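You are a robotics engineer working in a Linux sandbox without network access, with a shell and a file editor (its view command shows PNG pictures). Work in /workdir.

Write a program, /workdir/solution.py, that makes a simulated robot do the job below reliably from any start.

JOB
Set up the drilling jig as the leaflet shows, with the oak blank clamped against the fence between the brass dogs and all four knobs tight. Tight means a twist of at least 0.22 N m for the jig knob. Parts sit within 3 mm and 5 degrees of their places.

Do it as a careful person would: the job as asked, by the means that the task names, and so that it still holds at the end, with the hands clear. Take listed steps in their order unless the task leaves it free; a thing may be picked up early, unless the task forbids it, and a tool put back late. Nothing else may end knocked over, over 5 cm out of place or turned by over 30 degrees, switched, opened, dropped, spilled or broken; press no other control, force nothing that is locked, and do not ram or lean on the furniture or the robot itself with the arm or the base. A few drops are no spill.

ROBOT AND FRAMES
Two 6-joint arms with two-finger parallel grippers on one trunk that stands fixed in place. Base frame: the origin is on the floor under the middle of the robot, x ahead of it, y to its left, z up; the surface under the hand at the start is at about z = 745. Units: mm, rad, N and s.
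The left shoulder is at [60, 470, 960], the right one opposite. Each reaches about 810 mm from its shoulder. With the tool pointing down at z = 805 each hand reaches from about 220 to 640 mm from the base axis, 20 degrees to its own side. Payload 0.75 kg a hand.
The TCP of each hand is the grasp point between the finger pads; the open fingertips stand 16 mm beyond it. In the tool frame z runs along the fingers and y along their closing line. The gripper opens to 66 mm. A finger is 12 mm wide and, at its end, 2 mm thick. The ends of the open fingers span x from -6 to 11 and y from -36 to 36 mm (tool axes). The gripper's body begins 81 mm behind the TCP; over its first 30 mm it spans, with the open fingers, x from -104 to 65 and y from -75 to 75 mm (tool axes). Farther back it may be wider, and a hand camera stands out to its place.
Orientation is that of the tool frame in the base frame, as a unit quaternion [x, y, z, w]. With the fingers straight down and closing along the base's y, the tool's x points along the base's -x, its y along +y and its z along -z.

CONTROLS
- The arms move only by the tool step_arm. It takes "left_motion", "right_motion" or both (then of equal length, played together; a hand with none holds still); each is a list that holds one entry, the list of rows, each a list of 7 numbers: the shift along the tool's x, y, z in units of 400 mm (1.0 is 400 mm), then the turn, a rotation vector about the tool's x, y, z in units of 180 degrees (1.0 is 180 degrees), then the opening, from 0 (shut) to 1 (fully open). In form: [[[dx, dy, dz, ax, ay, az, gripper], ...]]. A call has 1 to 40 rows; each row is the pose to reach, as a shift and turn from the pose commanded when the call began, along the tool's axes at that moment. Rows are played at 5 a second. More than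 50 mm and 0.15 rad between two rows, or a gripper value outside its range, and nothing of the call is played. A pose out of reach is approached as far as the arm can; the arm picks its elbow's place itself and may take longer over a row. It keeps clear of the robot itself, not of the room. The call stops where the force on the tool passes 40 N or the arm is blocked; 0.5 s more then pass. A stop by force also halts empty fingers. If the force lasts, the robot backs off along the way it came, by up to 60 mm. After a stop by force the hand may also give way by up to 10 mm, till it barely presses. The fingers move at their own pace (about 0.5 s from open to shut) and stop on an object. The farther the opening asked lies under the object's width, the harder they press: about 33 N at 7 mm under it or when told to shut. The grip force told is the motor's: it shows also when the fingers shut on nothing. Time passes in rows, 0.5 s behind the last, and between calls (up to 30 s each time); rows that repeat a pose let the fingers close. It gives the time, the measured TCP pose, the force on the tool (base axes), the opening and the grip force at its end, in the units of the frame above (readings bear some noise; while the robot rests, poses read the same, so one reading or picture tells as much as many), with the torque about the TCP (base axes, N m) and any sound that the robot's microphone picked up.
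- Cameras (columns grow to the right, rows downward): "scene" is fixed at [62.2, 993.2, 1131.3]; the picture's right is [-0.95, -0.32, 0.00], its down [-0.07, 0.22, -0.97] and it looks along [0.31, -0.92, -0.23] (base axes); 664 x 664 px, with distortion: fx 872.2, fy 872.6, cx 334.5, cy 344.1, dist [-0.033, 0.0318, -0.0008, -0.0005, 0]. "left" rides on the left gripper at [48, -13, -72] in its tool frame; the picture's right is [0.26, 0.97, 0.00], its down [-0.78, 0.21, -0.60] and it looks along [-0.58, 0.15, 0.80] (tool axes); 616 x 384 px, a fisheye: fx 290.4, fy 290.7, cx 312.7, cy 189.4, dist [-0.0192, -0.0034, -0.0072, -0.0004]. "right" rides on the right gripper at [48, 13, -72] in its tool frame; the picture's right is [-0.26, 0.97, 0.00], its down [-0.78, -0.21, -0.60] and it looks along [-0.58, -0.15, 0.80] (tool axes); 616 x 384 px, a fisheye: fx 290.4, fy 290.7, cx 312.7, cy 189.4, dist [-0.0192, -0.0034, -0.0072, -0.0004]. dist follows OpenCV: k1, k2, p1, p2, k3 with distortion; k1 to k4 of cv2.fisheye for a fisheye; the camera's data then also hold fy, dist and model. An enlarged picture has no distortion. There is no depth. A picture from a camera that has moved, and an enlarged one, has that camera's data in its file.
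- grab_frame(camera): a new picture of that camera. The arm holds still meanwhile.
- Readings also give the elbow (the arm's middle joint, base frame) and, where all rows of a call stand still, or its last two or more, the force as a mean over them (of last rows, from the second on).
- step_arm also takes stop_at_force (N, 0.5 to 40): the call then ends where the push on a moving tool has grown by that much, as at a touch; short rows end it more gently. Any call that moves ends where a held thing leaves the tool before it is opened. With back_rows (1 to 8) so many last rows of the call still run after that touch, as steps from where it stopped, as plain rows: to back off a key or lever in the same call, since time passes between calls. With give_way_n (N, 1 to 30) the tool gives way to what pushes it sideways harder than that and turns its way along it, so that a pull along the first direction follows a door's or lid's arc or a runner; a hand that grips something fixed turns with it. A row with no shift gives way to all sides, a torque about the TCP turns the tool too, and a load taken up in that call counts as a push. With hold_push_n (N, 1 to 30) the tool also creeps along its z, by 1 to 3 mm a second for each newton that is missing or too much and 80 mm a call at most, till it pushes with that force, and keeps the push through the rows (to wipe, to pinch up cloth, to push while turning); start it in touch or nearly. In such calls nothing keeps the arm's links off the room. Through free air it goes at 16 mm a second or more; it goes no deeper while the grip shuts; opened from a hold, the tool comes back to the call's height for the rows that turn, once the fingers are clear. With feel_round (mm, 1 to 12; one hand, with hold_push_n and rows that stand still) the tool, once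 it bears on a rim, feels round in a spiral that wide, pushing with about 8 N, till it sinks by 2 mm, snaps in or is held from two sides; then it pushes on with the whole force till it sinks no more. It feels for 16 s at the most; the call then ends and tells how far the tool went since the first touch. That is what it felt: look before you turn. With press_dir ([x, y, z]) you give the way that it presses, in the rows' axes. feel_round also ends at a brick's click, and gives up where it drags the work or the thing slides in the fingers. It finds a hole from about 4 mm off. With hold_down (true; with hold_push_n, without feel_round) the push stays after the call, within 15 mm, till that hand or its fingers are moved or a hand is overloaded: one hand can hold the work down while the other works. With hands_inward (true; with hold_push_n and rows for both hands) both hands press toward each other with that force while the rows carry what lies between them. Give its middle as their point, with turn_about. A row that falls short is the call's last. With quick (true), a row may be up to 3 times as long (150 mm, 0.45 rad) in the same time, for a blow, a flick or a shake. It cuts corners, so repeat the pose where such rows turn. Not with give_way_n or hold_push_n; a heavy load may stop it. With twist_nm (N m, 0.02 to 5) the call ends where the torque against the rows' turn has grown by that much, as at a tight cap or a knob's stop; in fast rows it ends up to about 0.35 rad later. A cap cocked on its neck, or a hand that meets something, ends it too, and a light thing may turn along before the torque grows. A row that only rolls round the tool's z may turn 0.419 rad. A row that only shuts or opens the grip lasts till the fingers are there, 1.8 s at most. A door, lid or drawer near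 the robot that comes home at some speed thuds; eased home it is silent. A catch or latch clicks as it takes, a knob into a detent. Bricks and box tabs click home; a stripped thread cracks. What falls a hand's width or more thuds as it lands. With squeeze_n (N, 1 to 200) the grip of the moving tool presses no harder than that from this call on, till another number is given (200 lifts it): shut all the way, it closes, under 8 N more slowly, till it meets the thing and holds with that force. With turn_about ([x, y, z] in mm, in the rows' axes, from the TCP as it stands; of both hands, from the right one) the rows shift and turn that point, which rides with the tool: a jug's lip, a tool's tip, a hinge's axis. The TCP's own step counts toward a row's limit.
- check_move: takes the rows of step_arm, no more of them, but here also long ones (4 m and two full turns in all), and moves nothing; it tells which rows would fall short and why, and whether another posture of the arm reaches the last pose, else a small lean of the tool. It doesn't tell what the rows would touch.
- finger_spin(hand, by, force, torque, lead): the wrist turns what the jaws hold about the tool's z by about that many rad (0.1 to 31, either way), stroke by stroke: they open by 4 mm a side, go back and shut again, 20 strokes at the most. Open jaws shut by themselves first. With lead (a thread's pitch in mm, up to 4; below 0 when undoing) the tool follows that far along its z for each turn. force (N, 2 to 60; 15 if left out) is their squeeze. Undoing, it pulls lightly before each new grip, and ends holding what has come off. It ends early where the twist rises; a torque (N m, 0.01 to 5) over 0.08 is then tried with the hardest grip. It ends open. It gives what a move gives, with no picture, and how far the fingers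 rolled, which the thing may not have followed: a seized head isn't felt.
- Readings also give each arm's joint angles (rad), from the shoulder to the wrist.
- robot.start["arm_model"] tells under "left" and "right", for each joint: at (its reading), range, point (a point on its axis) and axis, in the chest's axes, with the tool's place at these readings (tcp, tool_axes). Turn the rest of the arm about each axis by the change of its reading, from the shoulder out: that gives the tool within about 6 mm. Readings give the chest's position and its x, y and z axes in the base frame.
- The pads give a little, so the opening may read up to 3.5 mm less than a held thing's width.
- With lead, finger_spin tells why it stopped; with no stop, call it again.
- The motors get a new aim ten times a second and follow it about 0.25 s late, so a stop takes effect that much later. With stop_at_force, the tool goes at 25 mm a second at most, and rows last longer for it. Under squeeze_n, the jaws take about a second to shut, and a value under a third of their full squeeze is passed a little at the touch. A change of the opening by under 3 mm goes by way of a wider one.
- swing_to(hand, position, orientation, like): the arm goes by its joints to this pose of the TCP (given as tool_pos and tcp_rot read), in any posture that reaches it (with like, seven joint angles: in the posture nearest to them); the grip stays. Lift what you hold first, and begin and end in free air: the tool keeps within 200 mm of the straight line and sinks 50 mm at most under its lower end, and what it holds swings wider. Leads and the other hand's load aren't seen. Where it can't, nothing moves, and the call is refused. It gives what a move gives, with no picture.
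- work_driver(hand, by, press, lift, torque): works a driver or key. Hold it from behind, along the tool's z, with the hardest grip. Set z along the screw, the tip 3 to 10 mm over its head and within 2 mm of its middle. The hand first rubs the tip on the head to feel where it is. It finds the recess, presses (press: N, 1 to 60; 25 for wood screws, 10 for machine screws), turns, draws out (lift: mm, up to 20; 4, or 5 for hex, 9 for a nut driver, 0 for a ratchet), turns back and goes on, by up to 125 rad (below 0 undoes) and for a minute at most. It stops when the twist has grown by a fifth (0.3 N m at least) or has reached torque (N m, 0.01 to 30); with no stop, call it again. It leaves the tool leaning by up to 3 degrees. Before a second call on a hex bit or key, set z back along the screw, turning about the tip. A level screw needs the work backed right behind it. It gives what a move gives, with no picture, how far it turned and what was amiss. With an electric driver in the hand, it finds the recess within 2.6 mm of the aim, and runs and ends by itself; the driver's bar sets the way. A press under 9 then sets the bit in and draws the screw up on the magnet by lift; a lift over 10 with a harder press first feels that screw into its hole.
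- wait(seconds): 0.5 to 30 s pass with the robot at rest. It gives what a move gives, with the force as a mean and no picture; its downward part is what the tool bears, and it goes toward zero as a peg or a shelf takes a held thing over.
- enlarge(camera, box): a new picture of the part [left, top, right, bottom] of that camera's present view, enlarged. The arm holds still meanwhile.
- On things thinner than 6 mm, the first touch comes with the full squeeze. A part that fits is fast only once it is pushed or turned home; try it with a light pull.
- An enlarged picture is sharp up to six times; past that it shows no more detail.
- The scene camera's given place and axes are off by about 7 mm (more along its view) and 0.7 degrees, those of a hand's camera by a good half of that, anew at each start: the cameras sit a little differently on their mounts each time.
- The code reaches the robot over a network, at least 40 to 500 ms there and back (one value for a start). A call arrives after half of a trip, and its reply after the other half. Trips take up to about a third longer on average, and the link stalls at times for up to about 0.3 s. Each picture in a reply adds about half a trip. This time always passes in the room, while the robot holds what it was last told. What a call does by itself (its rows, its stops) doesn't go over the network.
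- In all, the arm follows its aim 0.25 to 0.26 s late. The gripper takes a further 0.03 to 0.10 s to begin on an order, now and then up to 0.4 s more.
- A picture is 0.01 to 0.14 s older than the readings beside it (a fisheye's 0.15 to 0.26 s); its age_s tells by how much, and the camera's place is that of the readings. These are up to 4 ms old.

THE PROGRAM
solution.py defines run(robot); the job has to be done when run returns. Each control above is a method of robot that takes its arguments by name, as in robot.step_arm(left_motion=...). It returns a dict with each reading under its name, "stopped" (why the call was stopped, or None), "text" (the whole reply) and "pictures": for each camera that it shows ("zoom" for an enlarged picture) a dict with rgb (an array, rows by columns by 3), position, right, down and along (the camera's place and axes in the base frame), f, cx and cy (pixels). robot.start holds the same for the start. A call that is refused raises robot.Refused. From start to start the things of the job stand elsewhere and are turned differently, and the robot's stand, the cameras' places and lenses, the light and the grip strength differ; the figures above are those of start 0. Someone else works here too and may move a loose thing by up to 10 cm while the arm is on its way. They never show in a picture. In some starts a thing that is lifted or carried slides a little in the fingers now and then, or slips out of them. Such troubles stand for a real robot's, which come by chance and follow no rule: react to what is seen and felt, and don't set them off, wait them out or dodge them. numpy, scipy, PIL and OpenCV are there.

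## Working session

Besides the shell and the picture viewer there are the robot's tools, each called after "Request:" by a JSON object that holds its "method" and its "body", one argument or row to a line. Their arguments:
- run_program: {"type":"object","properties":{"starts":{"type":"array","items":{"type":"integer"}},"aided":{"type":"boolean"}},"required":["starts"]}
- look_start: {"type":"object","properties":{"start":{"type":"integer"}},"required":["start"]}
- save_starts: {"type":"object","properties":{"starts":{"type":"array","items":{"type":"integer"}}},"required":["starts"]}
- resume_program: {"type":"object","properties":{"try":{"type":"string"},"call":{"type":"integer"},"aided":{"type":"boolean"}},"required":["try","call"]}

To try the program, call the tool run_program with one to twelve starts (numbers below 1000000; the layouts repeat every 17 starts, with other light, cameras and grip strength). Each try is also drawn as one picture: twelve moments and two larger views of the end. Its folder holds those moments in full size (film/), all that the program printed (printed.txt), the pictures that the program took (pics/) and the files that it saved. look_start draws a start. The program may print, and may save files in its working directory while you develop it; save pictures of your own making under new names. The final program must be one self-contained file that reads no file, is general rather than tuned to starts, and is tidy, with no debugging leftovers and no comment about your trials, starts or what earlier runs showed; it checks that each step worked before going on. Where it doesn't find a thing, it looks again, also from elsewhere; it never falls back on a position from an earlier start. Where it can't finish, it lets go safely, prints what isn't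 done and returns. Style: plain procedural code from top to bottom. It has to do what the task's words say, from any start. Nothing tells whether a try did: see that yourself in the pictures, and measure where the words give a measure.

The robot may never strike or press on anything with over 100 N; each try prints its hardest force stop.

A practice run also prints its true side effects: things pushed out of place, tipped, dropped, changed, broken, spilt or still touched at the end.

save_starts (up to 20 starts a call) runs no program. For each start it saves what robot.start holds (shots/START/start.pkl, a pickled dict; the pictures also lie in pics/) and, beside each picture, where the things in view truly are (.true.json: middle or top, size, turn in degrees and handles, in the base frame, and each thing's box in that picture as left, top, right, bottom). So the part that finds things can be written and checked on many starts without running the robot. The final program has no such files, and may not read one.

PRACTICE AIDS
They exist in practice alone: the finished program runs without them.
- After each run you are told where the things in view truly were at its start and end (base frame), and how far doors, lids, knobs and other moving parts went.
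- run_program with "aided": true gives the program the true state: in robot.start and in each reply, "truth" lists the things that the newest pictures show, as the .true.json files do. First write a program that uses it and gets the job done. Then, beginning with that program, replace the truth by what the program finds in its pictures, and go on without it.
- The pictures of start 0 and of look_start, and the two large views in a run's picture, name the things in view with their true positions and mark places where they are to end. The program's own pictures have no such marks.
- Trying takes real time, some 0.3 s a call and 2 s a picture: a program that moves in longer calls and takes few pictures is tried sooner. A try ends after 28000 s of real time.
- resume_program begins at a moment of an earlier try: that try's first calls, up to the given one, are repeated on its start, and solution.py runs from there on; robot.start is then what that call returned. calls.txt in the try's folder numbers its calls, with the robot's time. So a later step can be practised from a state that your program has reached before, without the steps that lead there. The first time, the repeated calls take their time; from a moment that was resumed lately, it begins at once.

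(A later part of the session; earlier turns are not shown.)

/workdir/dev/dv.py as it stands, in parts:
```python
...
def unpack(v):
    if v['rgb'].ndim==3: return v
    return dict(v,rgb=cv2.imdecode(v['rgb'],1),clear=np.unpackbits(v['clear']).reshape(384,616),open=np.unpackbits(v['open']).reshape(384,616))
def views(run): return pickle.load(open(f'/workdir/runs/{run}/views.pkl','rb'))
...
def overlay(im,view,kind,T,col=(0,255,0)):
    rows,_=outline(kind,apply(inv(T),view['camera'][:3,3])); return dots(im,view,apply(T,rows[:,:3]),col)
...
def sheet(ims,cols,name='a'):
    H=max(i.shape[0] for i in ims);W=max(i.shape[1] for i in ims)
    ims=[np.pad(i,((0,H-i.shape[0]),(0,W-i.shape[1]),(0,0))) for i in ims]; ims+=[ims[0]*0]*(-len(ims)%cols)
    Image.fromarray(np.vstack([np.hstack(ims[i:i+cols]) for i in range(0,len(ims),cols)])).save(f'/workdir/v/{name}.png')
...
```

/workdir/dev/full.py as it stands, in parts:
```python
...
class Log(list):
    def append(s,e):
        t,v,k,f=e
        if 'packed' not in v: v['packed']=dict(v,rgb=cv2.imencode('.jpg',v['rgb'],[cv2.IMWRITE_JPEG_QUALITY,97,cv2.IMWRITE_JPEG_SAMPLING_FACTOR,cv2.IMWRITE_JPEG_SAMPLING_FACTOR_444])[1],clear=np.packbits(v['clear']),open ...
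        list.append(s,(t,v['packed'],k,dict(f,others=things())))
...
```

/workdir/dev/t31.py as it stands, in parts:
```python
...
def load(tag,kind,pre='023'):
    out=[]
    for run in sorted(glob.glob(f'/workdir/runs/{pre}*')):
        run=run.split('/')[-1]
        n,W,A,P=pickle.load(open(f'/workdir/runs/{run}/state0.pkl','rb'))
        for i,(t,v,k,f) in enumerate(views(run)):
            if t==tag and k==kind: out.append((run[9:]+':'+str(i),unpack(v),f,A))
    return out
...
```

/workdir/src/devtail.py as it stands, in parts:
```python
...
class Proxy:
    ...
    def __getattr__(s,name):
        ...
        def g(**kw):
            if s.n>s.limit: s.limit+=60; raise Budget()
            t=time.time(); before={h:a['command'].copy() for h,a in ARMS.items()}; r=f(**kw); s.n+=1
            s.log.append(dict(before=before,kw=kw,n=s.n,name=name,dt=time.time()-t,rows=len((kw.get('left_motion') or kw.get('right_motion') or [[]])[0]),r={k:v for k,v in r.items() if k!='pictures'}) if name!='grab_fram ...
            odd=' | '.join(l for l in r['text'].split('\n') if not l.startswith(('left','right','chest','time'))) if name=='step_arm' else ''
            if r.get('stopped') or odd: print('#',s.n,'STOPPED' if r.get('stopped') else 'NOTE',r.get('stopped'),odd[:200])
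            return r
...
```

```bash
cd /workdir/runs; for s in 17 20 21 25 31 32; do echo "--- $s"; grep -E "^==|FAILED|^nudge|STOPPED|Trace" 024_start$s/out.txt | cut -c1-130 | awk '{printf "%s\n",$0}' | sed 's/\[ */[/; s/  */ /g' | tr '\n' ';' | cut -c1-2600; echo; done
```

```text
--- 17
== insert [29. 0. 12.] left cost 2.9 staged call 63 126.3;== insert [29. 0. 12.] right cost 0.2 call 79 170.2;== fence [70. 0. 30.] right cost 0.4 call 106 223.8;== washer [70. 120. 66.] right cost 2.7 call 145 295.0;== washer [70. -120. 66.] right cost 1.1 call 168 337.9;== knob [70. 120. 68.] right cost 1.8 call 186 372.2;== knob [70. -120. 68.] right cost 0.2 call 378 760.1;== dog [30. 90.2 12. ] left cost 3.4 staged call 498 989.6;== dog [30. 90.2 12. ] right cost 1.1 call 515 1029.2;== dog [30. -90.2 12. ] left cost 3.9 staged call 554 1112.7;== dog [30. -90.2 12. ] right cost 1.2 call 574 1159.1;== blank [31. 0. 30.] right cost 1.1 call 598 1213.9;== post [-70. 55. 12.] left cost 2.3 call 635 1285.0;== post [-70. -55. 12.] left cost 2.1 staged call 658 1330.0;== post [-70. -55. 12.] right cost 0.0 call 673 1362.3;== arm [-22. 55. 48.] right cost 0.4 call 695 1406.4;== arm [-22. -55. 48.] right cost 4.9 call 761 1529.5;== washer [-22. 55. 62.] right cost 0.9 call 787 1587.0;== washer [-22. -55. 62.] right cost 1.0 call 808 1625.6;STEP FAILED 15 knob GaveUp('the blank has left its place');== knob [-22. -55. 64.] right cost 0.2 call 835 1670.0;

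--- 20
== insert [29. 0. 12.] right cost 1.5 call 67 121.5;nudge insert inf [];STEP FAILED 0 insert GaveUp('it is not to be seen, or no hand can take it to its place');== fence [70. 0. 30.] right cost 0.3 call 169 326.4;== washer [70. 120. 66.] right cost 2.7 call 237 448.3;== washer [70. -120. 66.] right cost 1.1 call 261 494.9;== knob [70. 120. 68.] right cost 1.7 call 278 525.9;== knob [70. -120. 68.] right cost 0.2 call 437 841.5;== dog [30. 90.2 12. ] left cost 3.4 staged call 548 1047.0;== dog [30. 90.2 12. ] right cost 1.2 call 568 1091.0;== dog [30. -90.2 12. ] left cost 4.4 staged call 637 1233.4;== dog [30. -90.2 12. ] right cost 1.5 call 657 1275.4;== blank [31. 0. 30.] right cost 3.2 call 684 1324.9;nudge blank inf [];STEP FAILED 8 blank GaveUp('it is not to be seen, or no hand can take it to its place');

--- 21
== insert [29. 0. 12.] left cost 5.3 staged call 65 99.5;== insert [29. 0. 12.] right cost 3.1 call 81 136.0;== fence [70. 0. 30.] right cost 8.2 call 114 187.8;== washer [70. 120. 66.] left cost 3.8 call 151 243.8;== washer [70. -120. 66.] right cost 1.6 call 173 286.5;== knob [70. 120. 68.] left cost 3.5 call 192 316.1;== knob [70. 120. 68.] left cost 4.5 call 228 385.4;== knob [70. -120. 68.] right cost 1.0 call 394 679.6;== dog [30. 90.2 12. ] left cost 4.1 call 558 967.2;# 567 STOPPED stopped in row 8 (left hand): the held thing left the tool; the commanded pose is now the measured one stopped in ro;== dog [30. 90.2 12. ] left cost 4.0 call 573 991.8;== dog [30. -90.2 12. ] left cost 3.6 staged call 596 1028.7;== dog [30. -90.2 12. ] right cost 1.1 call 612 1056.4;== blank [31. 0. 30.] right cost 3.4 call 722 1222.8;== post [-70. 55. 12.] right cost 0.4 call 765 1286.5;== post [-70. -55. 12.] left cost 4.0 call 785 1313.5;== arm [-22. 55. 48.] right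 cost 1.8 call 816 1370.3;== arm [-22. -55. 48.] right cost 8.1 staged call 843 1416.7;nudge arm inf [array([-0.1, 1. , 0. ]), np.float64(747.0322813982065), 20];STEP FAILED 12 arm GaveUp('it is not to be seen, or no hand can take it to its place');== washer [-22. 55. 62.] left cost 3.0 call 853 1439.5;== washer [-22. 55. 62.] right cost 2.3 call 968 1614.4;STEP FAILED 14 washer GaveUp('it is not to be seen, or no hand can take it to its place');

--- 25
== insert [29. 0. 12.] right cost 0.2 call 61 101.3;== fence [70. 0. 30.] right cost 1.1 call 91 164.3;# 172 STOPPED stopped in row 23 (right hand): the force on the tool passed its limit at 40 N (the readings are from after the stop;== washer [70. 120. 66.] right cost 2.7 call 178 335.8;== washer [70. -120. 66.] right cost 1.1 call 202 375.2;== knob [70. 120. 68.] right cost 2.6 call 221 406.5;== knob [70. -120. 68.] right cost 0.1 call 352 677.2;== dog [30. 90.2 12. ] left cost 4.2 staged call 473 876.9;== dog [30. 90.2 12. ] right cost 1.3 call 490 911.0;== dog [30. -90.2 12. ] left cost 5.3 staged call 509 946.0;== dog [30. -90.2 12. ] right cost 1.6 call 527 982.3;== blank [31. 0. 30.] right cost 2.0 call 550 1026.0;== post [-70. 55. 12.] right cost 2.6 call 589 1097.7;== post [-70. -55. 12.] left cost 3.7 staged call 612 1138.0;== post [-70. -55. 12.] right cost 0.1 call 632 1176.6;== arm [-22. 55. 48.] right cost 0.6 call 661 1228.1;== arm [-22. -55. 48.] right cost 2.3 call 728 1340.5;== washer [-22. 55. 62.] right cost 1.1 call 756 1397.8;# 773 STOPPED stopped in row 4 (right hand): the held thing left the tool; the commanded pose is now the measured one stops so far;== washer [-22. 55. 62.] right cost 1.0 call 877 1587.1;== washer [-22. -55. 62.] right cost 1.4 call 920 1666.8;== washer [-22. -55. 62.] right cost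 1.9 call 1052 1880.5;STEP FAILED 14 washer Budget();== knob [-22. 55. 64.] right cost 0.1 call 1130 2006.2;# 1185 STOPPED stopped in row 19 (right hand): the torque grew by the amount asked; the commanded pose is now the measured one sto;# 1192 STOPPED stopped in row 3 (right hand): the torque grew by the amount asked; the commanded pose is now the measured one stop;# 1199 STOPPED stopped in row 3 (right hand): the torque grew by the amount asked; the commanded pose is now the measured one stop;== knob [-22. -55. 64.] right cost 3.9 call 1214 2164.8;

--- 31
== insert [29. 0. 12.] right cost 3.8 staged call 62 95.0;== insert [29. 0. 12.] right cost 0.1 call 77 131.2;== fence [70. 0. 30.] right cost 1.0 call 102 166.2;== washer [70. 120. 66.] right cost 2.8 call 130 207.0;== washer [70. -120. 66.] right cost 0.6 call 152 239.3;== knob [70. 120. 68.] right cost 2.6 call 172 270.7;== knob [70. -120. 68.] right cost 0.2 call 343 558.2;== dog [30. 90.2 12. ] left cost 4.9 staged call 450 729.3;== dog [30. 90.2 12. ] right cost 1.2 call 466 758.5;== dog [30. -90.2 12. ] left cost 5.6 staged call 498 814.6;== dog [30. -90.2 12. ] right cost 1.1 call 513 843.4;== blank [31. 0. 30.] right cost 2.0 call 540 893.0;== post [-70. 55. 12.] right cost 0.1 call 577 951.4;== post [-70. -55. 12.] right cost 1.2 call 597 979.8;== arm [-22. 55. 48.] right cost 1.0 call 616 1009.8;== arm [-22. -55. 48.] right cost 1.3 call 643 1048.9;# 651 STOPPED stopped in row 10 (right hand): the held thing left the tool; the commanded pose is now the measured one stopped in ;== arm [-22. -55. 48.] right cost 0.5 call 657 1070.7;== washer [-22. 55. 62.] right cost 1.2 call 681 1107.8;== washer [-22. -55. 62.] right cost 1.0 call 704 1144.7;STEP FAILED 15 knob GaveUp('the blank has left its place');== knob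 [-22. -55. 64.] right cost 0.2 call 733 1181.9;

--- 32
== insert [29. 0. 12.] right cost 0.8 call 60 106.4;== fence [70. 0. 30.] right cost 3.4 call 88 170.7;== washer [70. 120. 66.] left cost 4.7 call 141 275.6;== washer [70. -120. 66.] right cost 1.4 call 163 327.1;== knob [70. 120. 68.] right cost 4.7 call 184 364.4;== knob [70. -120. 68.] right cost 0.5 call 389 760.1;== dog [30. 90.2 12. ] left cost 4.5 staged call 504 973.1;== dog [30. 90.2 12. ] right cost 2.1 call 520 1008.3;== dog [30. -90.2 12. ] left cost 4.0 staged call 542 1053.5;== dog [30. -90.2 12. ] right cost 1.1 call 559 1090.0;== blank [31. 0. 30.] right cost 1.9 call 596 1161.2;== post [-70. 55. 12.] left cost 1.7 call 633 1231.2;== post [-70. -55. 12.] left cost 12.3 staged call 659 1282.8;== post [-70. -55. 12.] right cost 4.6 call 674 1314.5;== arm [-22. 55. 48.] right cost 1.0 call 699 1369.2;== arm [-22. -55. 48.] right cost 0.7 call 730 1426.5;== washer [-22. 55. 62.] right cost 1.4 call 764 1488.7;== washer [-22. -55. 62.] right cost 4.0 call 787 1536.2;== knob [-22. 55. 64.] right cost 0.6 call 812 1575.6;== knob [-22. -55. 64.] left cost 2.2 staged call 949 1878.3;== knob [-22. -55. 64.] right cost 0.2 call 964 1908.0;
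```

```bash
cd /workdir/runs; c(){ sed 's/\[ */[/g; s/  */ /g' | cut -c1-170; }; echo 17; awk '/== blank/,/== post/' 024_start17/out.txt | grep -E "home|pushed" | c; grep -B12 "STEP FAILED" 024_start17/out.txt | c; echo 31;  awk '/== blank/,/== post/' 024_start31/out.txt | grep -E "home|pushed" | c; grep -B12 "STEP FAILED" 024_start31/out.txt | c; echo 20;  awk '/== insert/,/== fence/' 024_start20/out.txt | c; cat ../dev/t23.py ../dev/t30.py ../dev/t31.py
```

```text
17
 home [0.9 -0.2 -1.2 0.4 -0.1 0.2] match 0.97 good 77 fill 1.00
 pushed right tilt 0 by 26.3 [22.9 5.6 2.2] [-10.2, -3.7, 5.6]
 home [-0.9 1.1 -0.9 0.1 0.6 -1.4] match 0.91 good 120 fill 1.00
 pushed right tilt 0 by 9.8 [4.5 1.9 -0.1] [-11.6, -7.2, 5.2]
 home [0.9 1.2 -1. 0.2 0.7 -0. ] match 0.92 good 117 fill 1.00
 home [-0.1 -0.6 0.8 0.3 -0.4 -0. ] match 0.88 good 36 fill 1.00
== washer [-22. -55. 62.] right cost 1.0 call 808 1625.6
pick washer right tilt 0 [365.8 -378.2 763.5] [0.9 0.3 -0.4] match 0.90 seen 1.00 fill 0.99
 miss [-1.9 -0.2 -0.6] [-1.8 -0.3 -0.6] width 21.9
 grip [-0.2 0.3 0. 1.3 0.4 -0. ] match 0.82 good 33 [0.5 0.2 0.9 1.1 1.4 1.5]
 plate [0.1 0.2 -0.1 0. -0. 0.1] match 0.94 good 101 [0.1 0.1 0.1]
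 dab 0 aim [0. 0. 0.] poised [0.2 -0.1 -0.2 -0.2 0.1] landed [-1. -1. -4. -0.5 0.3 0.2] F 1.2
 sink [-0.8 -0.9 -0.3 -0.1 -0.1 0. ] F [-0.3, 0.5, 1.3]
 plate [-0.6 -0.3 -0.1 0.1 -0. -0. ] match 0.99 good 144 [0.1 0.1 0.1]
 home [0.2 -0.2 -0.3 -0.3 -0.1 -0. ] match 0.88 good 36 fill 1.00
 plate [0. -0. -0. 0.1 -0.1 0. ] match 0.94 good 130 [0.1 0.2 0.1]
 home [3.9 1.6 -0.1 -0.5 0.6 -0.2] match 0.83 good 38 fill 1.00
STEP FAILED 15 knob GaveUp('the blank has left its place')
31
 home [0.2 -1.6 -0.7 0.7 -0.1 0.2] match 0.97 good 75 fill 1.00
 pushed right tilt 0 by 26.6 [23.7 1.7 1.2] [-10.3, -4.2, 3.1]
 home [-1.3 1.1 -1. 0.2 0.8 -0.9] match 0.93 good 128 fill 1.00
 pushed right tilt 0 by 9.6 [5.3 0.5 0.3] [-14.9, -6.3, 6.4]
 home [0.5 1. -0.9 0.2 0.6 0.3] match 0.92 good 121 fill 1.00
 home [0.4 0. -0.2 0. 0.4 0. ] match 0.88 good 29 fill 1.00
== washer [-22. -55. 62.] right cost 1.0 call 704 1144.7
pick washer right tilt 2 [357.6 -431.4 763.7] [0.6 0.2 -0.4] match 1.00 seen 1.00 fill 1.00
 miss [-0.3 -0.1 -0.2] [-0.3 0.2 -0.2] width 22.0
 grip [-0. -0.5 -0.6 0.4 0.4 0. ] match 0.83 good 34 [0.4 0.1 0.7 1. 1.3 1.5]
 plate [-0.1 -0.6 0.1 0. -0.1 0. ] match 0.98 good 93 [0.1 0.1 0.1]
 dab 0 aim [0. 0. 0.] poised [0.2 0.4 0. -0.1 0.1] landed [0.3 0.5 -2.2 -0. -0. 0.1] F 1.6
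 sink [0.4 0.5 -0.1 -0. 0. 0.1] F [2.4, 0.8, 0.6]
 plate [0. 0.4 0.1 -0. -0.1 -0.1] match 0.97 good 139 [0.1 0.1 0.1]
 home [0.3 -0.5 -1. 0.3 0.1 0. ] match 0.87 good 34 fill 1.00
 plate [0.4 0.1 -0. -0. -0.1 0.1] match 0.98 good 120 [0.1 0.2 0.1]
 home [3.1 0.9 -0.3 0.6 -0.1 0.2] match 0.89 good 41 fill 0.97
STEP FAILED 15 knob GaveUp('the blank has left its place')
20
== insert [29. 0. 12.] right cost 1.5 call 67 121.5
pick insert right tilt 15 [437.9 27.1 755.5] [0.5 1.3 -1.9] match 1.00 seen 1.00 fill 1.00
 miss [-2.8 -2.1 -4.2] [-4.3 -4. -5.8] width 48.9
 grip [-0.1 0.3 1. 0.5 -3. 0.1] match 0.91 good 74 [0.2 0.1 0.2 0.4 0.3 0.2]
 plate [0. -0. 0.1 0.1 -0. 0. ] match 0.93 good 161 [0.1 0.1 0.1]
 dab 0 aim [0. 0. 0.] poised [-1.6 -0.2 -0. 0.2 -0.1] landed [-2.7 0.2 -3.4 0.1 0.5 -0.2] F 1.8
 sink [-0.8 0.1 -1.1 0.2 -0.1 -0.1] F [2.5, 0.9, 2.4]
 plate [-0. 0.1 0.3 0.1 -0. 0. ] match 0.97 good 144 [0.1 0.1 0.1]
 home [-0.4 0.1 0.5 -1.6 0.3 -1.2] match 0.53 good 36 fill 1.00
 pressed right proud 8.0 [3.8 0.6 -0.9] [-1.2, -0.7, 14.2]
 plate [-0. -0.1 0. 0.1 0. -0. ] match 0.88 good 129 [0.1 0.1 0.1]
 home [-0.2 -0.1 0.6 1. 0. 0.4] match 0.76 good 39 fill 1.00
 pressed right proud 8.0 [1.2 0.6 -5.1] [-3.5, -3.2, 10.2]
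 plate [-0.2 0.3 -0.1 0.1 -0. 0. ] match 0.86 good 129 [0.1 0.1 0.1]
 home [-0.3 -0. 1.1 0.5 0.1 0.2] match 0.67 good 34 fill 1.00
 pressed right proud 8.0 [5.9 1.6 3.6] [-1.0, -2.0, 16.3]
 plate [0.1 -0. 0.2 0.1 0. -0. ] match 0.91 good 134 [0.1 0.1 0.1]
 home [-0.1 -0.2 0.2 0.6 -0. 0.3] match 0.76 good 39 fill 1.00
 pressed right proud 8.0 [6.3 2.5 3.4] [-1.3, -2.4, 17.1]
 plate [0.1 -0.1 0.1 0.1 0. -0. ] match 0.85 good 139 [0.1 0.2 0.1]
 home [-0.2 -0.1 0.4 0.5 -0.1 0.4] match 0.63 good 32 fill 1.00
 pressed right proud 8.0 [1.4 0.5 -4.9] [-3.6, -1.4, 9.6]
 plate [-0.3 0.2 0.2 0.1 0. 0.1] match 0.87 good 129 [0.1 0.1 0.1]
 home [-0.1 -0.1 0.5 0.6 0. 0.1] match 0.76 good 39 fill 1.00
 plate [-0. 0.1 0.2 0.1 0. -0. ] match 0.96 good 130 [0.1 0.1 0.1]
 home [-0.1 -0.1 0.6 0.6 0. 0.2] match 0.76 good 39 fill 1.00
 pressed right proud 8.0 [4.3 1.6 -0.6] [-2.9, -3.4, 13.3]
 plate [0.2 -0.1 0. 0.1 0. -0. ] match 0.96 good 136 [0.1 0.1 0.1]
 home [-0.2 -0.1 0.7 1.2 -0.1 0.6] match 0.76 good 39 fill 1.00
 pressed right proud 8.0 [0.4 -0.6 -4.1] [-2.9, -2.8, 11.9]
 plate [-0. -0.1 0.2 0.1 -0. -0. ] match 0.94 good 131 [0.1 0.1 0.1]
 home [-0.3 -0. 0.9 1.2 0.3 0.5] match 0.65 good 33 fill 1.00
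 pressed right proud 8.0 [3.9 1.8 4.5] [-2.9, -2.4, 19.2]
 plate [0. 0.2 -0. 0.1 -0. -0. ] match 0.91 good 147 [0.1 0.1 0.1]
 home [-0.1 -0.2 0.3 0.7 -0.2 0.3] match 0.76 good 39 fill 1.00
 pressed right proud 8.0 [6. 1.1 3.9] [4.5, 2.0, 16.3]
 plate [-0.1 -0.1 0.1 0. -0. 0. ] match 0.88 good 140 [0.1 0.2 0.1]
 home [-0.6 -0.1 1.3 0.2 -0.2 0.1] match 0.73 good 37 fill 1.00
 pressed right proud 8.0 [0.7 1.2 -4. ] [-4.0, -2.5, 11.1]
 plate [0.1 0.2 0.1 0.1 -0. 0. ] match 0.96 good 130 [0.1 0.1 0.1]
 home [-0.1 -0.1 0.6 0.5 -0.1 0.1] match 0.76 good 39 fill 1.00
nudge insert inf []
STEP FAILED 0 insert GaveUp('it is not to be seen, or no hand can take it to its place')
== fence [70. 0. 30.] right cost 0.3 call 169 326.4
from dv import *
import sys
tag,kind,lo,hi=sys.argv[1],sys.argv[2],float(sys.argv[3]),float(sys.argv[4]); ims=[]; names=[]
for run in sorted(glob.glob('/workdir/runs/'+sys.argv[5]+'*')):
    run=run.split('/')[-1]
    for i,(t,v,k,f) in enumerate(pickle.load(open(f'/workdir/runs/{run}/views.pkl','rb'))):
        if t==tag and k==kind and lo<=f['match']<=hi: names.append((run,i,v,f))
step=max(1,int(np.ceil(len(names)/12))); half=int(sys.argv[6]) if len(sys.argv)>6 else 64
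for run,i,v,f in names[::step][:12]:
    v=unpack(v); im=np.ascontiguousarray(crop(v,[(kind,f['pose'])],middle_of(kind,f['pose']),half,3 if half<70 else 2)); cv2.putText(im,f'{run[9:]}:{i} m{f["match"]:.2f} g{f["good"]}',(4,14),0,.5,(255,255,0),1); ims.append(im)
print(len(names)); sheet(ims,4)
from dv import *
import sys
V=views(sys.argv[1]); ims=[]
for i in map(int,sys.argv[2:]):
    t,v,k,f=V[i]; v=unpack(v); im=np.ascontiguousarray(v['rgb'].copy()); cv2.putText(im,f'{i} {t} {k} call {v["call"]}',(4,14),0,.5,(255,255,0),1); ims.append(im)
sheet(ims,2)
from dv import *
import sys
def load(tag,kind,pre='023'):
    out=[]
    for run in sorted(glob.glob(f'/workdir/runs/{pre}*')):
        run=run.split('/')[-1]
        n,W,A,P=pickle.load(open(f'/workdir/runs/{run}/state0.pkl','rb'))
        for i,(t,v,k,f) in enumerate(views(run)):
            if t==tag and k==kind: out.append((run[9:]+':'+str(i),unpack(v),f,A))
    return out
def use(A): ARMS.clear(); ARMS.update(A)
if __name__=='__main__':
  L=load('pick','dog')
  def chamfer(r0,z0,r1,z1,n=24):
    a=edge_ring(z0*Z,r0,count=n); b=edge_ring(z1*Z,r1,count=n)
    a[:,9:12]=(a[:,9:12]+Z)/2**.5; b[:,6:9]=(b[:,9:12]+Z)/2**.5
    return [a,b]
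  base=SHAPES['dog']['edges']
  for name,E in [('old',base)]+[(str(p),np.vstack(chamfer(*p)+[edge_ring(0.4*Z,9.1,-Z)])) for p in [(8.4,40,9.5,39),(8.1,40,9.5,38.8),(8.5,40,9.6,39),(8.0,40,9.5,38.5),(8.3,40,9.4,39.2)]]:
    SHAPES['dog']['edges']=E; res=[]
    for nm,v,f,A in L:
        use(A); others=[o for o in f['others'] if not(o[0]=='dog' and length(o[1][:3,3]-f['pose'][:3,3])<15)]
        fs=[fit('dog',shifted(f['pose'],[dx,dy,0]),[v],(4,4,1,1,1,.01),(7,4,3,2,2),others) for dx,dy in ((0,0),(3,0),(-3,0),(0,3),(0,-3))]
        b=max(fs,key=lambda f:f['good']); res.append((b['match'],length(b['pose'][:2,3]-f['pose'][:2,3]),sum(length(x['pose'][:2,3]-b['pose'][:2,3])<.5 for x in fs)))
    res=np.array(res); print(name,res[:,0].mean().round(3),res[:,0],res[:,1].round(1),res[:,2].mean())
```

```bash
cd /workdir/dev; cat dv.py | head -40; python - <<'E'
from dv import *
V=views('024_start20')
print([(i,t,k,v['call']) for i,(t,v,k,f) in enumerate(V) if t!='survey'][:16])
E
```

```text
import pickle,json,glob,numpy as np,cv2,time
from PIL import Image
import core; from core import *
np.set_printoptions(suppress=True,linewidth=200,precision=2)
def unpack(v):
    if v['rgb'].ndim==3: return v
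    return dict(v,rgb=cv2.imdecode(v['rgb'],1),clear=np.unpackbits(v['clear']).reshape(384,616),open=np.unpackbits(v['open']).reshape(384,616))
def views(run): return pickle.load(open(f'/workdir/runs/{run}/views.pkl','rb'))
def truth(st):
    seen={}
    for f in glob.glob(f'/workdir/shots/{st%17}/pics/*.true.json'):
        d=json.load(open(f)); L=d if isinstance(d,list) else d.get('things',d)
        for t in L: seen[(t['name'],tuple(t['centre']))]=t
    return list(seen.values())
def big(view,scale=2): return cv2.resize(view['rgb'],None,fx=scale,fy=scale,interpolation=cv2.INTER_CUBIC)
def dots(im,view,P,col=(0,255,0)):
    scale=im.shape[1]/616
    for u,v in (project(view,P)+.5)*scale-.5:
        if abs(u)<9000 and abs(v)<9000: cv2.circle(im,(int(round(u)),int(round(v))),1 if scale>2.5 else 0,col,-1)
    return im
def overlay(im,view,kind,T,col=(0,255,0)):
    rows,_=outline(kind,apply(inv(T),view['camera'][:3,3])); return dots(im,view,apply(T,rows[:,:3]),col)
def crop(view,things,centre,half=60,scale=4):
    im=big(view,scale)
    for k,(kind,T) in enumerate(things): overlay(im,view,kind,T,[(0,255,0),(255,0,255),(0,255,255)][k%3])
    u,v=project(view,np.array(centre,float)); u=int(np.clip(u,half,616-half)); v=int(np.clip(v,half,384-half))
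    return im[(v-half)*scale:(v+half)*scale,(u-half)*scale:(u+half)*scale]
def sheet(ims,cols,name='a'):
    H=max(i.shape[0] for i in ims);W=max(i.shape[1] for i in ims)
    ims=[np.pad(i,((0,H-i.shape[0]),(0,W-i.shape[1]),(0,0))) for i in ims]; ims+=[ims[0]*0]*(-len(ims)%cols)
    Image.fromarray(np.vstack([np.hstack(ims[i:i+cols]) for i in range(0,len(ims),cols)])).save(f'/workdir/v/{name}.png')
class Fake:
    def __init__(s,start): s.start=start
KIND={'square insert':'insert','cherry fence':'fence','oak blank':'blank','brass dog':'dog','blue heel post':'post','red clamp arm':'arm','wide washer':'washer','jig knob':'knob'}
def tparts(st):
    "truth carried into my frame by way of the plate"
    L=truth(st); pl=[x for x in L if 'plate' in x['name']][0]
    M=WORLD['plate']['pose']@inv(pose([*pl['centre'][:2],756],rot((pl['yaw']+90)*DEG*Z)))
    return [(KIND[t['name']],apply(M,t['centre']),t) for t in L if t['name'] in KIND]
[(26, 'pick', 'insert', 70), (27, 'grip', 'insert', 80), (28, 'plate', 'plate', 80), (29, 'plate', 'plate', 92), (30, 'home', 'inlay', 92), (31, 'plate', 'plate', 101), (32, 'home', 'inlay', 101), (33, 'plate', 'plate', 108), (34, 'home', 'inlay', 108), (35, 'plate', 'plate', 117), (36, 'home', 'inlay', 117), (37, 'plate', 'plate', 124), (38, 'home', 'inlay', 124), (39, 'plate', 'plate', 131), (40, 'home', 'inlay', 131), (41, 'plate', 'plate', 132)]
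```

```bash
cd /workdir/dev; python t30.py 024_start20 26 27 30 32
```

```text
(no output)
```

View /workdir/v/a.png

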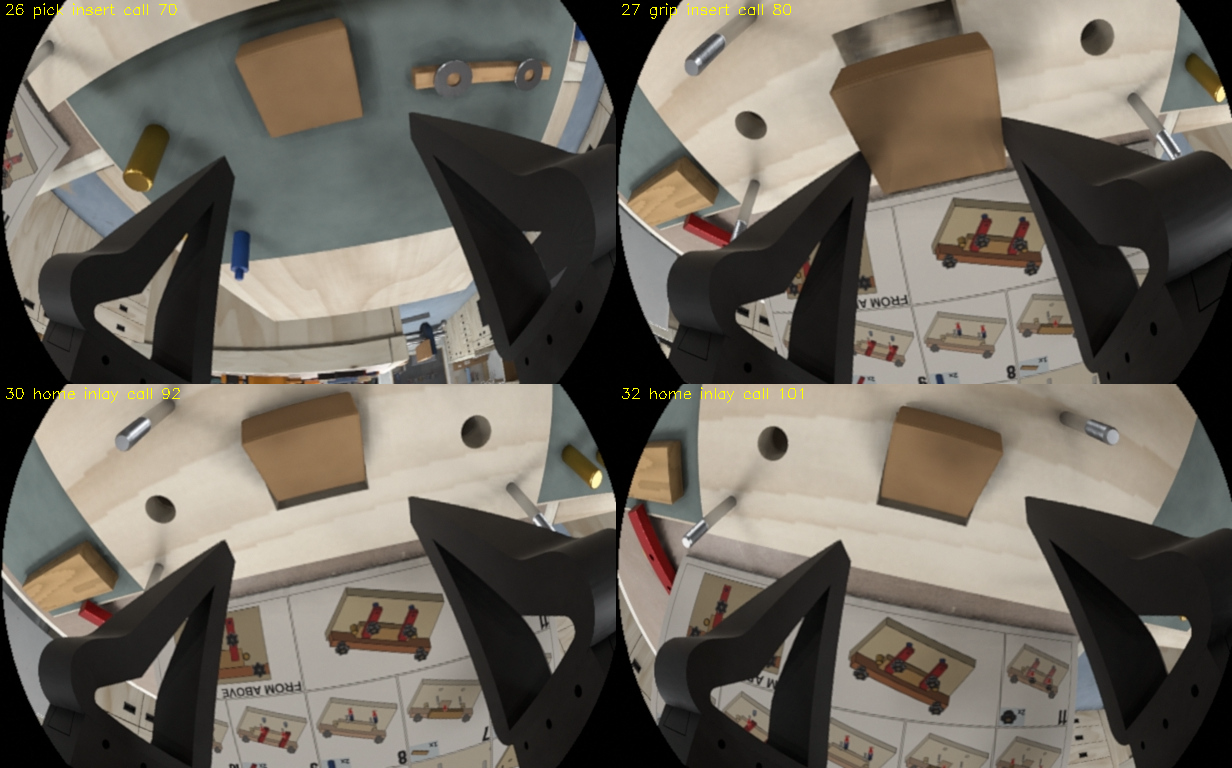

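```bash
cd /workdir/runs; c(){ sed 's/\[ */[/g; s/  */ /g' | cut -c1-165; }; echo 21; awk '/== arm.*-55/,0' 024_start21/out.txt | grep -v "^  plate" | c | head -70
```

```text
21
== arm [-22. -55. 48.] right cost 8.1 staged call 843 1416.7
pick arm right tilt 8 [660.3 -405.1 752.1] [2.3 0.1 0.8] match 0.32 seen 1.00 fill 0.98
 found arm [668.8 -404.3 744.6] tilt 0 score 0.90
nudge arm inf [array([-0.1, 1. , 0. ]), np.float64(747.0322813982065), 20]
STEP FAILED 12 arm GaveUp('it is not to be seen, or no hand can take it to its place')
== washer [-22. 55. 62.] left cost 3.0 call 853 1439.5
pick washer left tilt 21 [355.4 138.6 763.9] [0.9 -0.8 -0.9] match 0.87 seen 1.00 fill 0.97
 miss [-0. -0.2 -0.1] [0.4 0.8 -0.1] width 21.0
 found washer [500. -115. 830.3] tilt 0 score 0.23
 found washer [506.5 -136. 794.1] tilt 0 score 0.00
 found washer [273.7 -508.4 745.3] tilt 0 score 0.30
 found washer [272.9 -502.8 745.1] tilt 0 score 0.27
 found washer [187.9 -138.5 753. ] tilt 0 score 0.23
== washer [-22. 55. 62.] right cost 2.3 call 968 1614.4
pick washer right tilt 15 [355.8 -281.7 763.3] [0.4 -0.5 -0.5] match 0.83 seen 1.00 fill 1.00
 miss [0.2 -0.9 0.2] [0.9 -1.1 0.5] width 21.2
 regrip? 0.59 22 -> 0.69 27 [2.6 2.3 -4. 3.9 1. 0. ]
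 grip [0.3 0. -1.2 -0.4 -2.6 0.1] match 0.59 good 22 [0.8 0.2 0.9 1.2 1.2 1.5]
 dab 0 aim [0. 0. 0.] poised [-0.1 -0.1 -0.3 0.7 0. ] landed [0.2 -1.2 -3.1 -0.5 0.8 -0. ] F 1.1
 sink [1. -1.3 -0. -0.2 -0.2 0.1] F [7.0, 6.5, 1.1]
 home [0.6 -0.7 -0. -0. -0.6 0. ] match 0.69 good 29 fill 1.00
 found washer [490.3 -2.9 831.1] tilt 0 score 0.37
 found washer [487.5 -17.5 830.5] tilt 0 score 0.32
 found washer [487.4 -16.5 829.9] tilt 0 score 0.31
STEP FAILED 14 washer GaveUp('it is not to be seen, or no hand can take it to its place')
Stopped at the right clamp washer: dev abort. Not done: right clamp washer, left clamp knob, right clamp knob.
fails [12, 14] calls 1082 real 2243
```

```bash
cd /workdir/runs; c(){ sed 's/\[ */[/g; s/  */ /g' | cut -c1-165; }; echo 25; awk '/== washer.*-22/,/== knob/' 024_start25/out.txt | grep -v -E "^  plate|stirred" | c | awk 'NR<28 || !/dab|grip/' | head -70
```

```text
25
== washer [-22. 55. 62.] right cost 1.1 call 756 1397.8
# 757 NOTE None stops so far: 1, the hardest at 40 N
pick washer right tilt 0 [351.4 -6.8 765. ] [0.9 -0.5 -1. ] match 0.96 seen 1.00 fill 0.97
# 759 NOTE None stops so far: 1, the hardest at 40 N
# 760 NOTE None stops so far: 1, the hardest at 40 N
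# 761 NOTE None stops so far: 1, the hardest at 40 N
# 762 NOTE None stops so far: 1, the hardest at 40 N
# 763 NOTE None stops so far: 1, the hardest at 40 N
 miss [1.6 0. -0.4] [2.5 0.2 -0.6] width 21.3
# 764 NOTE None stops so far: 1, the hardest at 40 N
# 765 NOTE None stops so far: 1, the hardest at 40 N
 grip [-3.6 -0.2 0.5 0.9 3.3 0. ] match 0.82 good 33 [0.5 0.1 0.8 0.9 1.2 1.5]
# 767 NOTE None stops so far: 1, the hardest at 40 N
# 768 NOTE None stops so far: 1, the hardest at 40 N
# 769 NOTE None stops so far: 1, the hardest at 40 N
# 770 NOTE None stops so far: 1, the hardest at 40 N
# 771 NOTE None stops so far: 1, the hardest at 40 N
# 772 NOTE None stops so far: 1, the hardest at 40 N
 dab 0 aim [0. 0. 0.] poised [-0.1 -0.1 -0.2 0.4 0. ] landed [-0.9 -1. -3.9 -0.5 0.8 -0. ] F 2.9
# 773 STOPPED stopped in row 4 (right hand): the held thing left the tool; the commanded pose is now the measured one stops so far: 1, the hardest at 40 N | stopped 
# 775 NOTE None stops so far: 1, the hardest at 40 N
# 776 NOTE None stops so far: 1, the hardest at 40 N
# 777 NOTE None stops so far: 1, the hardest at 40 N
# 778 NOTE None stops so far: 1, the hardest at 40 N
# 780 NOTE None stops so far: 1, the hardest at 40 N
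 found washer [492.8 -161.5 831. ] tilt 0 score 0.34
# 782 NOTE None stops so far: 1, the hardest at 40 N
# 784 NOTE None stops so far: 1, the hardest at 40 N
# 786 NOTE None stops so far: 1, the hardest at 40 N
# 788 NOTE None stops so far: 1, the hardest at 40 N
 found washer [492. -163.4 838.9] tilt 0 score 0.39
# 790 NOTE None stops so far: 1, the hardest at 40 N
# 791 NOTE None stops so far: 1, the hardest at 40 N
# 793 NOTE None stops so far: 1, the hardest at 40 N
# 795 NOTE None stops so far: 1, the hardest at 40 N
# 797 NOTE None stops so far: 1, the hardest at 40 N
# 798 NOTE None stops so far: 1, the hardest at 40 N
# 800 NOTE None stops so far: 1, the hardest at 40 N
# 802 NOTE None stops so far: 1, the hardest at 40 N
# 804 NOTE None stops so far: 1, the hardest at 40 N
# 806 NOTE None stops so far: 1, the hardest at 40 N
 found washer [225.8 -224.6 753.2] tilt 0 score 0.41
# 808 NOTE None stops so far: 1, the hardest at 40 N
# 810 NOTE None stops so far: 1, the hardest at 40 N
# 812 NOTE None stops so far: 1, the hardest at 40 N
# 814 NOTE None stops so far: 1, the hardest at 40 N
# 816 NOTE None stops so far: 1, the hardest at 40 N
# 818 NOTE None stops so far: 1, the hardest at 40 N
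# 820 NOTE None stops so far: 1, the hardest at 40 N
# 821 NOTE None stops so far: 1, the hardest at 40 N
# 823 NOTE None stops so far: 1, the hardest at 40 N
# 825 NOTE None stops so far: 1, the hardest at 40 N
# 827 NOTE None stops so far: 1, the hardest at 40 N
 found washer [226.6 -187.4 744.9] tilt 0 score 0.36
# 829 NOTE None stops so far: 1, the hardest at 40 N
# 831 NOTE None stops so far: 1, the hardest at 40 N
# 833 NOTE None stops so far: 1, the hardest at 40 N
# 835 NOTE None stops so far: 1, the hardest at 40 N
# 837 NOTE None stops so far: 1, the hardest at 40 N
# 839 NOTE None stops so far: 1, the hardest at 40 N
# 841 NOTE None stops so far: 1, the hardest at 40 N
# 843 NOTE None stops so far: 1, the hardest at 40 N
# 845 NOTE None stops so far: 1, the hardest at 40 N
# 847 NOTE None stops so far: 1, the hardest at 40 N
# 849 NOTE None stops so far: 1, the hardest at 40 N
# 851 NOTE None stops so far: 1, the hardest at 40 N
# 853 NOTE None stops so far: 1, the hardest at 40 N
# 854 NOTE None stops so far: 1, the hardest at 40 N
# 856 NOTE None stops so far: 1, the hardest at 40 N
# 858 NOTE None stops so far: 1, the hardest at 40 N
```

```bash
cd /workdir/runs; cat > /workdir/dev/c.sh <<'E'
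#!/bin/bash
grep -v -E "NOTE None stops so far" | sed 's/\[ */[/g; s/  */ /g' | cut -c1-${1:-160}
E
chmod +x ../dev/c.sh; sed -i "s/if not l.startswith(('left','right','chest','time'))) if name/if not l.startswith(('left','right','chest','time','stops so far'))) if name/" ../src/devtail.py
echo 25; awk '/== washer.*-22/,/== knob/' 024_start25/out.txt | grep -v -E "^  plate|stirred|found" | ../dev/c.sh | sed -n '7,50p' | cut -c1-140; echo; awk '/== fence/,/== washer/' 024_start25/out.txt | grep -v -E "^  plate|stirred|found|grip" | ../dev/c.sh 140
```

```text
25
== washer [-22. 55. 62.] right cost 1.0 call 877 1587.1
pick washer right tilt 0 [414.3 -426.1 764.3] [0.3 -0.7 -0.7] match 0.94 seen 1.00 fill 0.71
 miss [-0.9 0.1 -0.5] [-1.1 -0.1 -1. ] width 23.1
 grip [-0.7 -0.4 -0.3 0.6 -0.8 0. ] match 0.85 good 34 [0.3 0.1 0.7 1.1 1.3 1.5]
 dab 0 aim [0. 0. 0.] poised [-0.3 -0.9 -0.4 -0.3 0. ] landed [-1.6 -2.1 -1.1 -0.7 -0. 0.1] F 2.3
 sink [0.8 0.2 2.6 0.2 -0.3 0. ] F [0.2, 0.3, 1.5]
 sink [0.4 -0.4 -0.3 0.1 -0.1 -0. ] F [-3.5, -0.8, -1.0]
 home [0.2 -0.5 1.2 0.3 -0.2 0. ] match 0.95 good 37 fill 1.00
== washer [-22. -55. 62.] right cost 1.4 call 920 1666.8
pick washer right tilt 7 [485.3 -158.9 831.1] [2.6 -1.9 0.1] match 0.53 seen 1.00 fill 0.91
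 miss [0.2 0.2 -1.6] [-1. 1.1 -2. ] width 0.0
== washer [-22. -55. 62.] right cost 1.9 call 1052 1880.5
pick washer right tilt 10 [485.6 -159. 831. ] [6.3 -0.6 -0.7] match 0.55 seen 1.00 fill 0.94
 miss [-3.3 -2.4 -3.2] [-5.2 -1.7 -4.7] width 0.0
STEP FAILED 14 washer Budget()
 home [0.5 1.5 -0.8 -0.3 -1.1 -0.5] match 0.97 good 72 fill 0.94
== knob [-22. 55. 64.] right cost 0.1 call 1130 2006.2

== fence [70. 0. 30.] right cost 1.1 call 91 164.3
pick fence right tilt 8 [372.9 -216.6 756.1] [-0. -0.2 -0.2] match 0.96 seen 0.62 fill 0.98
 miss [-1.8 -0.7 -0.1] [-1.7 -0.1 0.3] width 27.6
 dab 0 aim [0. 0. 0.] poised [3. 0. 0.3 -0.1 0.1] landed [8.9 2.3 3.1 0.7 -1.3 0. ] F 4.1
 dab 1 aim [0. 0. 0.] poised [2.9 0.9 -0.1 0.8 -0.2] landed [8.3 2.8 0.3 0.3 -0.3 -0.2] F 6.1
 dab 2 aim [0.6 0.1 0.3] poised [4.3 1.4 0.2 -0.3 0. ] landed [10.5 3.7 0.4 0.6 -1.3 0.2] F 5.8
 dab 3 aim [-0.7 0.5 -0.1] poised [0.2 -1. -0.2 0.2 -0.1] landed [-0.7 -1.6 -5.7 -0.5 0.3 -0.2] F -0.2
 sink [0.1 -0.8 37.8 0. 0. 0. ] F [8.6, 3.7, -1.5]
 sink [0.1 -1. 32.4 -0. 0. 0.1] F [-11.6, -5.7, 4.0]
 sink [0.3 -1. 32.2 0.2 -0.1 0.1] F [1.5, -2.3, 14.2]
 sink [0.2 -0.9 32.2 0.3 -0. 0.1] F [-3.4, -1.8, 10.4]
 sink [0.3 -1. 32.1 0.2 -0.1 0.1] F [0.1, -0.5, 12.4]
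 home [0.4 -0. 24.5 0.1 5.7 -0.1] match 0.78 good 66 fill 1.00
 pressed right proud 24.5 [3.4 1.3 7.9] [-5.4, -5.2, 18.7]
 home [0. -0.2 1. 0.3 -2. 0.2] match 0.40 good 30 fill 0.79
 home [0.4 0.2 4.3 0.3 -6.3 0.2] match 0.57 good 97 fill 0.75
# 172 STOPPED stopped in row 23 (right hand): the force on the tool passed its limit at 40 N (the readings are from after the stop); the com
 pressed right proud 4.5 [5.5 -1.4 -4. ] [1.2, 1.4, 0.4]
 home [0.6 -0.6 -0.5 -0. 0.1 -0.2] match 0.99 good 121 fill 1.00
 overview [-0.2 -0. 0.1 0. 0.1 0. ] match 0.95 good 211
 fence [0.6 -0. 0. 0. -0. -0.3] match 0.95
== washer [70. 120. 66.] right cost 2.7 call 178 335.8
```

```bash
cd /workdir/runs; awk '/== dog.*call 568/,/== dog.*call 637/' 024_start20/out.txt | grep -v -E "^  plate" | ../dev/c.sh 140; cd ../dev;  python - <<'E'
from dv import *
V=views('024_start21')
print([(i,t,k,v['call']) for i,(t,v,k,f) in enumerate(V) if 840<v['call']<975][:12])
C=pickle.load(open('/workdir/runs/024_start21/calls.pkl','rb'))
for c in C[856:868]: print(c['n'],c['name'],c['rows'],c['r'].get('left_gripper_width'),c['r'].get('left_finger_force'),c['r'].get('left_tool_pos'),c['r'].get('stopped'))
V=views('024_start20')
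print([(i,t,k,v['call']) for i,(t,v,k,f) in enumerate(V) if 568<v['call']<640 and k=='dog'])
E
```

```text
== dog [30. 90.2 12. ] right cost 1.2 call 568 1091.0
pick dog right tilt 11 [338.9 -31.2 756. ] [-0.1 1.2 -0.4] match 0.69 seen 1.00 fill 0.80
 miss [0.5 0.3 0. ] [0.6 -0.1 -0.1] width 17.9
 grip [-0.4 0.8 0.4 -0.7 0.9 -0.1] match 0.91 good 20 [0.3 0.2 1.3 0.4 0.3 1.5]
 dab 0 aim [0. 0. 0.] poised [-0.4 0.3 -0.6 -0.3 0.1] landed [-0.4 0.6 -0.5 -0.5 -0.4 0.1] F 4.4
 stirred [-0.1 0.7 -0.6 -0.7 -0.3 -0. ] F 6.7
 regrip? 0.76 13 -> 0.89 17 [-15.5 -2.6 0.4 -6.6 21.9 0.5]
 grip [-0. -0. 0.1 0. 0.1 0. ] match 0.76 good 13 [0.3 0.3 1.4 0.5 0.3 1.5]
 dab 1 aim [0. 0. 0.] poised [-0.1 0.3 0.1 -0.2 0. ] landed [-1. -0.2 -1.3 -0. -0. 0.1] F 4.6
 stirred [-0. 0.5 -1.6 -0.1 -0.2 0.1] F 9.6
 dab 2 aim [-0.2 0.7 0. ] poised [-0.4 0.2 -0.1 0.2 -0. ] landed [-0.1 1.6 -1. 0. 0.2 -0.1] F 3.8
 stirred [1. 1.6 -0.8 -0. 0.1 -0. ] F 5.3
 regrip? 0.54 13 -> 0.96 22 [-13.5 -2.5 0.7 -6.3 19.5 0.8]
 grip [-14.7 -1. -4.2 0.2 -22. 0.1] match 0.96 good 22 [0.5 0.5 0.7 0.9 0.8 2. ]
 dab 3 aim [-0.5 -1. 0. ] poised [0.4 0.1 0.2 0.2 -0.2] landed [-1.5 -1.5 -3.2 0.1 0.5 -0.3] F 2.3
 stirred [0.2 -0.7 -3.3 -0.3 0.2 0.3] F 8.1
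 dab 4 aim [1.2 0.5 0. ] poised [-0.1 0.1 0.3 -0.1 -0.1] landed [0.6 -0.2 -3. 0.1 0.1 -0.3] F 2.4
 stirred [1.7 0.2 -3.4 -0.2 -0.2 0.1] F 6.4
 regrip? 0.73 16 -> 0.88 15 [9.5 2. -1.9 2.1 -12.1 -0.3]
 grip [0.9 0.2 0.2 0.3 0.6 0.2] match 0.73 good 16 [0.6 0.5 1.6 0.9 0.9 1.5]
 dab 5 aim [-1.5 0.5 0. ] poised [-0.2 -0.1 0.3 -0.3 -0.1] landed [-1.7 -0.1 -4.2 0.2 -0.2 -0.2] F 2.2
 sink [4.3 1.7 13.9 0.3 -0.8 -0.1] F [-6.6, -6.4, 9.5]
 sink [5.2 2.1 13.8 0.4 -0.8 -0.2] F [-4.9, -3.4, 7.7]
 sink [6.6 2.8 13.7 0.4 -0.9 -0.1] F [-2.5, -3.3, 11.1]
 home [0.3 -0.1 19.6 -0.3 1.5 0. ] match 0.60 good 29 fill 0.24
 home [-0.2 0.2 -1.8 0. -1.2 0. ] match 0.46 good 12 fill 0.91
== dog [30. -90.2 12. ] left cost 4.4 staged call 637 1233.4
[(173, 'plate', 'plate', 843), (174, 'home', 'arm', 843), (175, 'pick', 'arm', 846), (176, 'search', 'plate', 850), (177, 'search', 'plate', 850), (178, 'pick', 'washer', 856), (179, 'search', 'plate', 968), (180, 'search', 'plate', 968), (181, 'search', 'plate', 968), (182, 'search', 'plate', 968), (183, 'search', 'plate', 968), (184, 'search', 'plate', 968)]
857 step_arm 3 37.8 0.1 [349.5, 131.2, 801.5] None
858 step_arm 7 37.8 0.0 [351.3, 127.2, 786.1] None
859 step_arm 4 37.8 0.0 [349.8, 129.9, 785.1] None
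860 step_arm 4 37.8 0.0 [350.8, 128.1, 785.6] None
861 step_arm 5 37.8 0.1 [349.4, 130.8, 779.0] None
862 step_arm 5 21.0 32.7 [348.9, 129.9, 779.0] None
863 step_arm 7 21.0 33.0 [349.5, 131.5, 809.0] None
864 step_arm 12 1.2 33.3 [489.8, -13.0, 860.3] None
865 step_arm 10 1.2 32.7 [491.2, -13.4, 895.3] None
866 step_arm 9 1.2 32.9 [429.9, 21.7, 910.8] None
867 grab_frame 0 1.2 32.9 [429.9, 21.7, 910.8] None
868 step_arm 17 1.2 33.0 [302.8, 448.0, 1001.9] None
[(123, 'pick', 'dog', 572), (124, 'grip', 'dog', 581), (126, 'grip', 'dog', 589), (128, 'grip', 'dog', 603), (130, 'grip', 'dog', 619), (133, 'home', 'dog', 634), (135, 'home', 'dog', 637)]
```

```bash
cd /workdir/dev; python - <<'E'
from dv import *
ims=[]
V=views('024_start21')
for i in (175,178,179):
    t,v,k,f=V[i]; v=unpack(v); im=np.ascontiguousarray(v['rgb'].copy()); overlay(im,v,k,f['pose']); cv2.putText(im,f'{i} {t} {k} {v["hand"]} call {v["call"]}',(4,14),0,.5,(255,255,0),1); ims.append(im)
V=views('024_start20')
for i in (126,130,135):
    t,v,k,f=V[i]; v=unpack(v); im=np.ascontiguousarray(v['rgb'].copy()); overlay(im,v,k,f['pose']); cv2.putText(im,f'{i} {t} {k} call {v["call"]}',(4,14),0,.5,(255,255,0),1); ims.append(im)
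sheet(ims,2)
E
```

```text
(no output)
```

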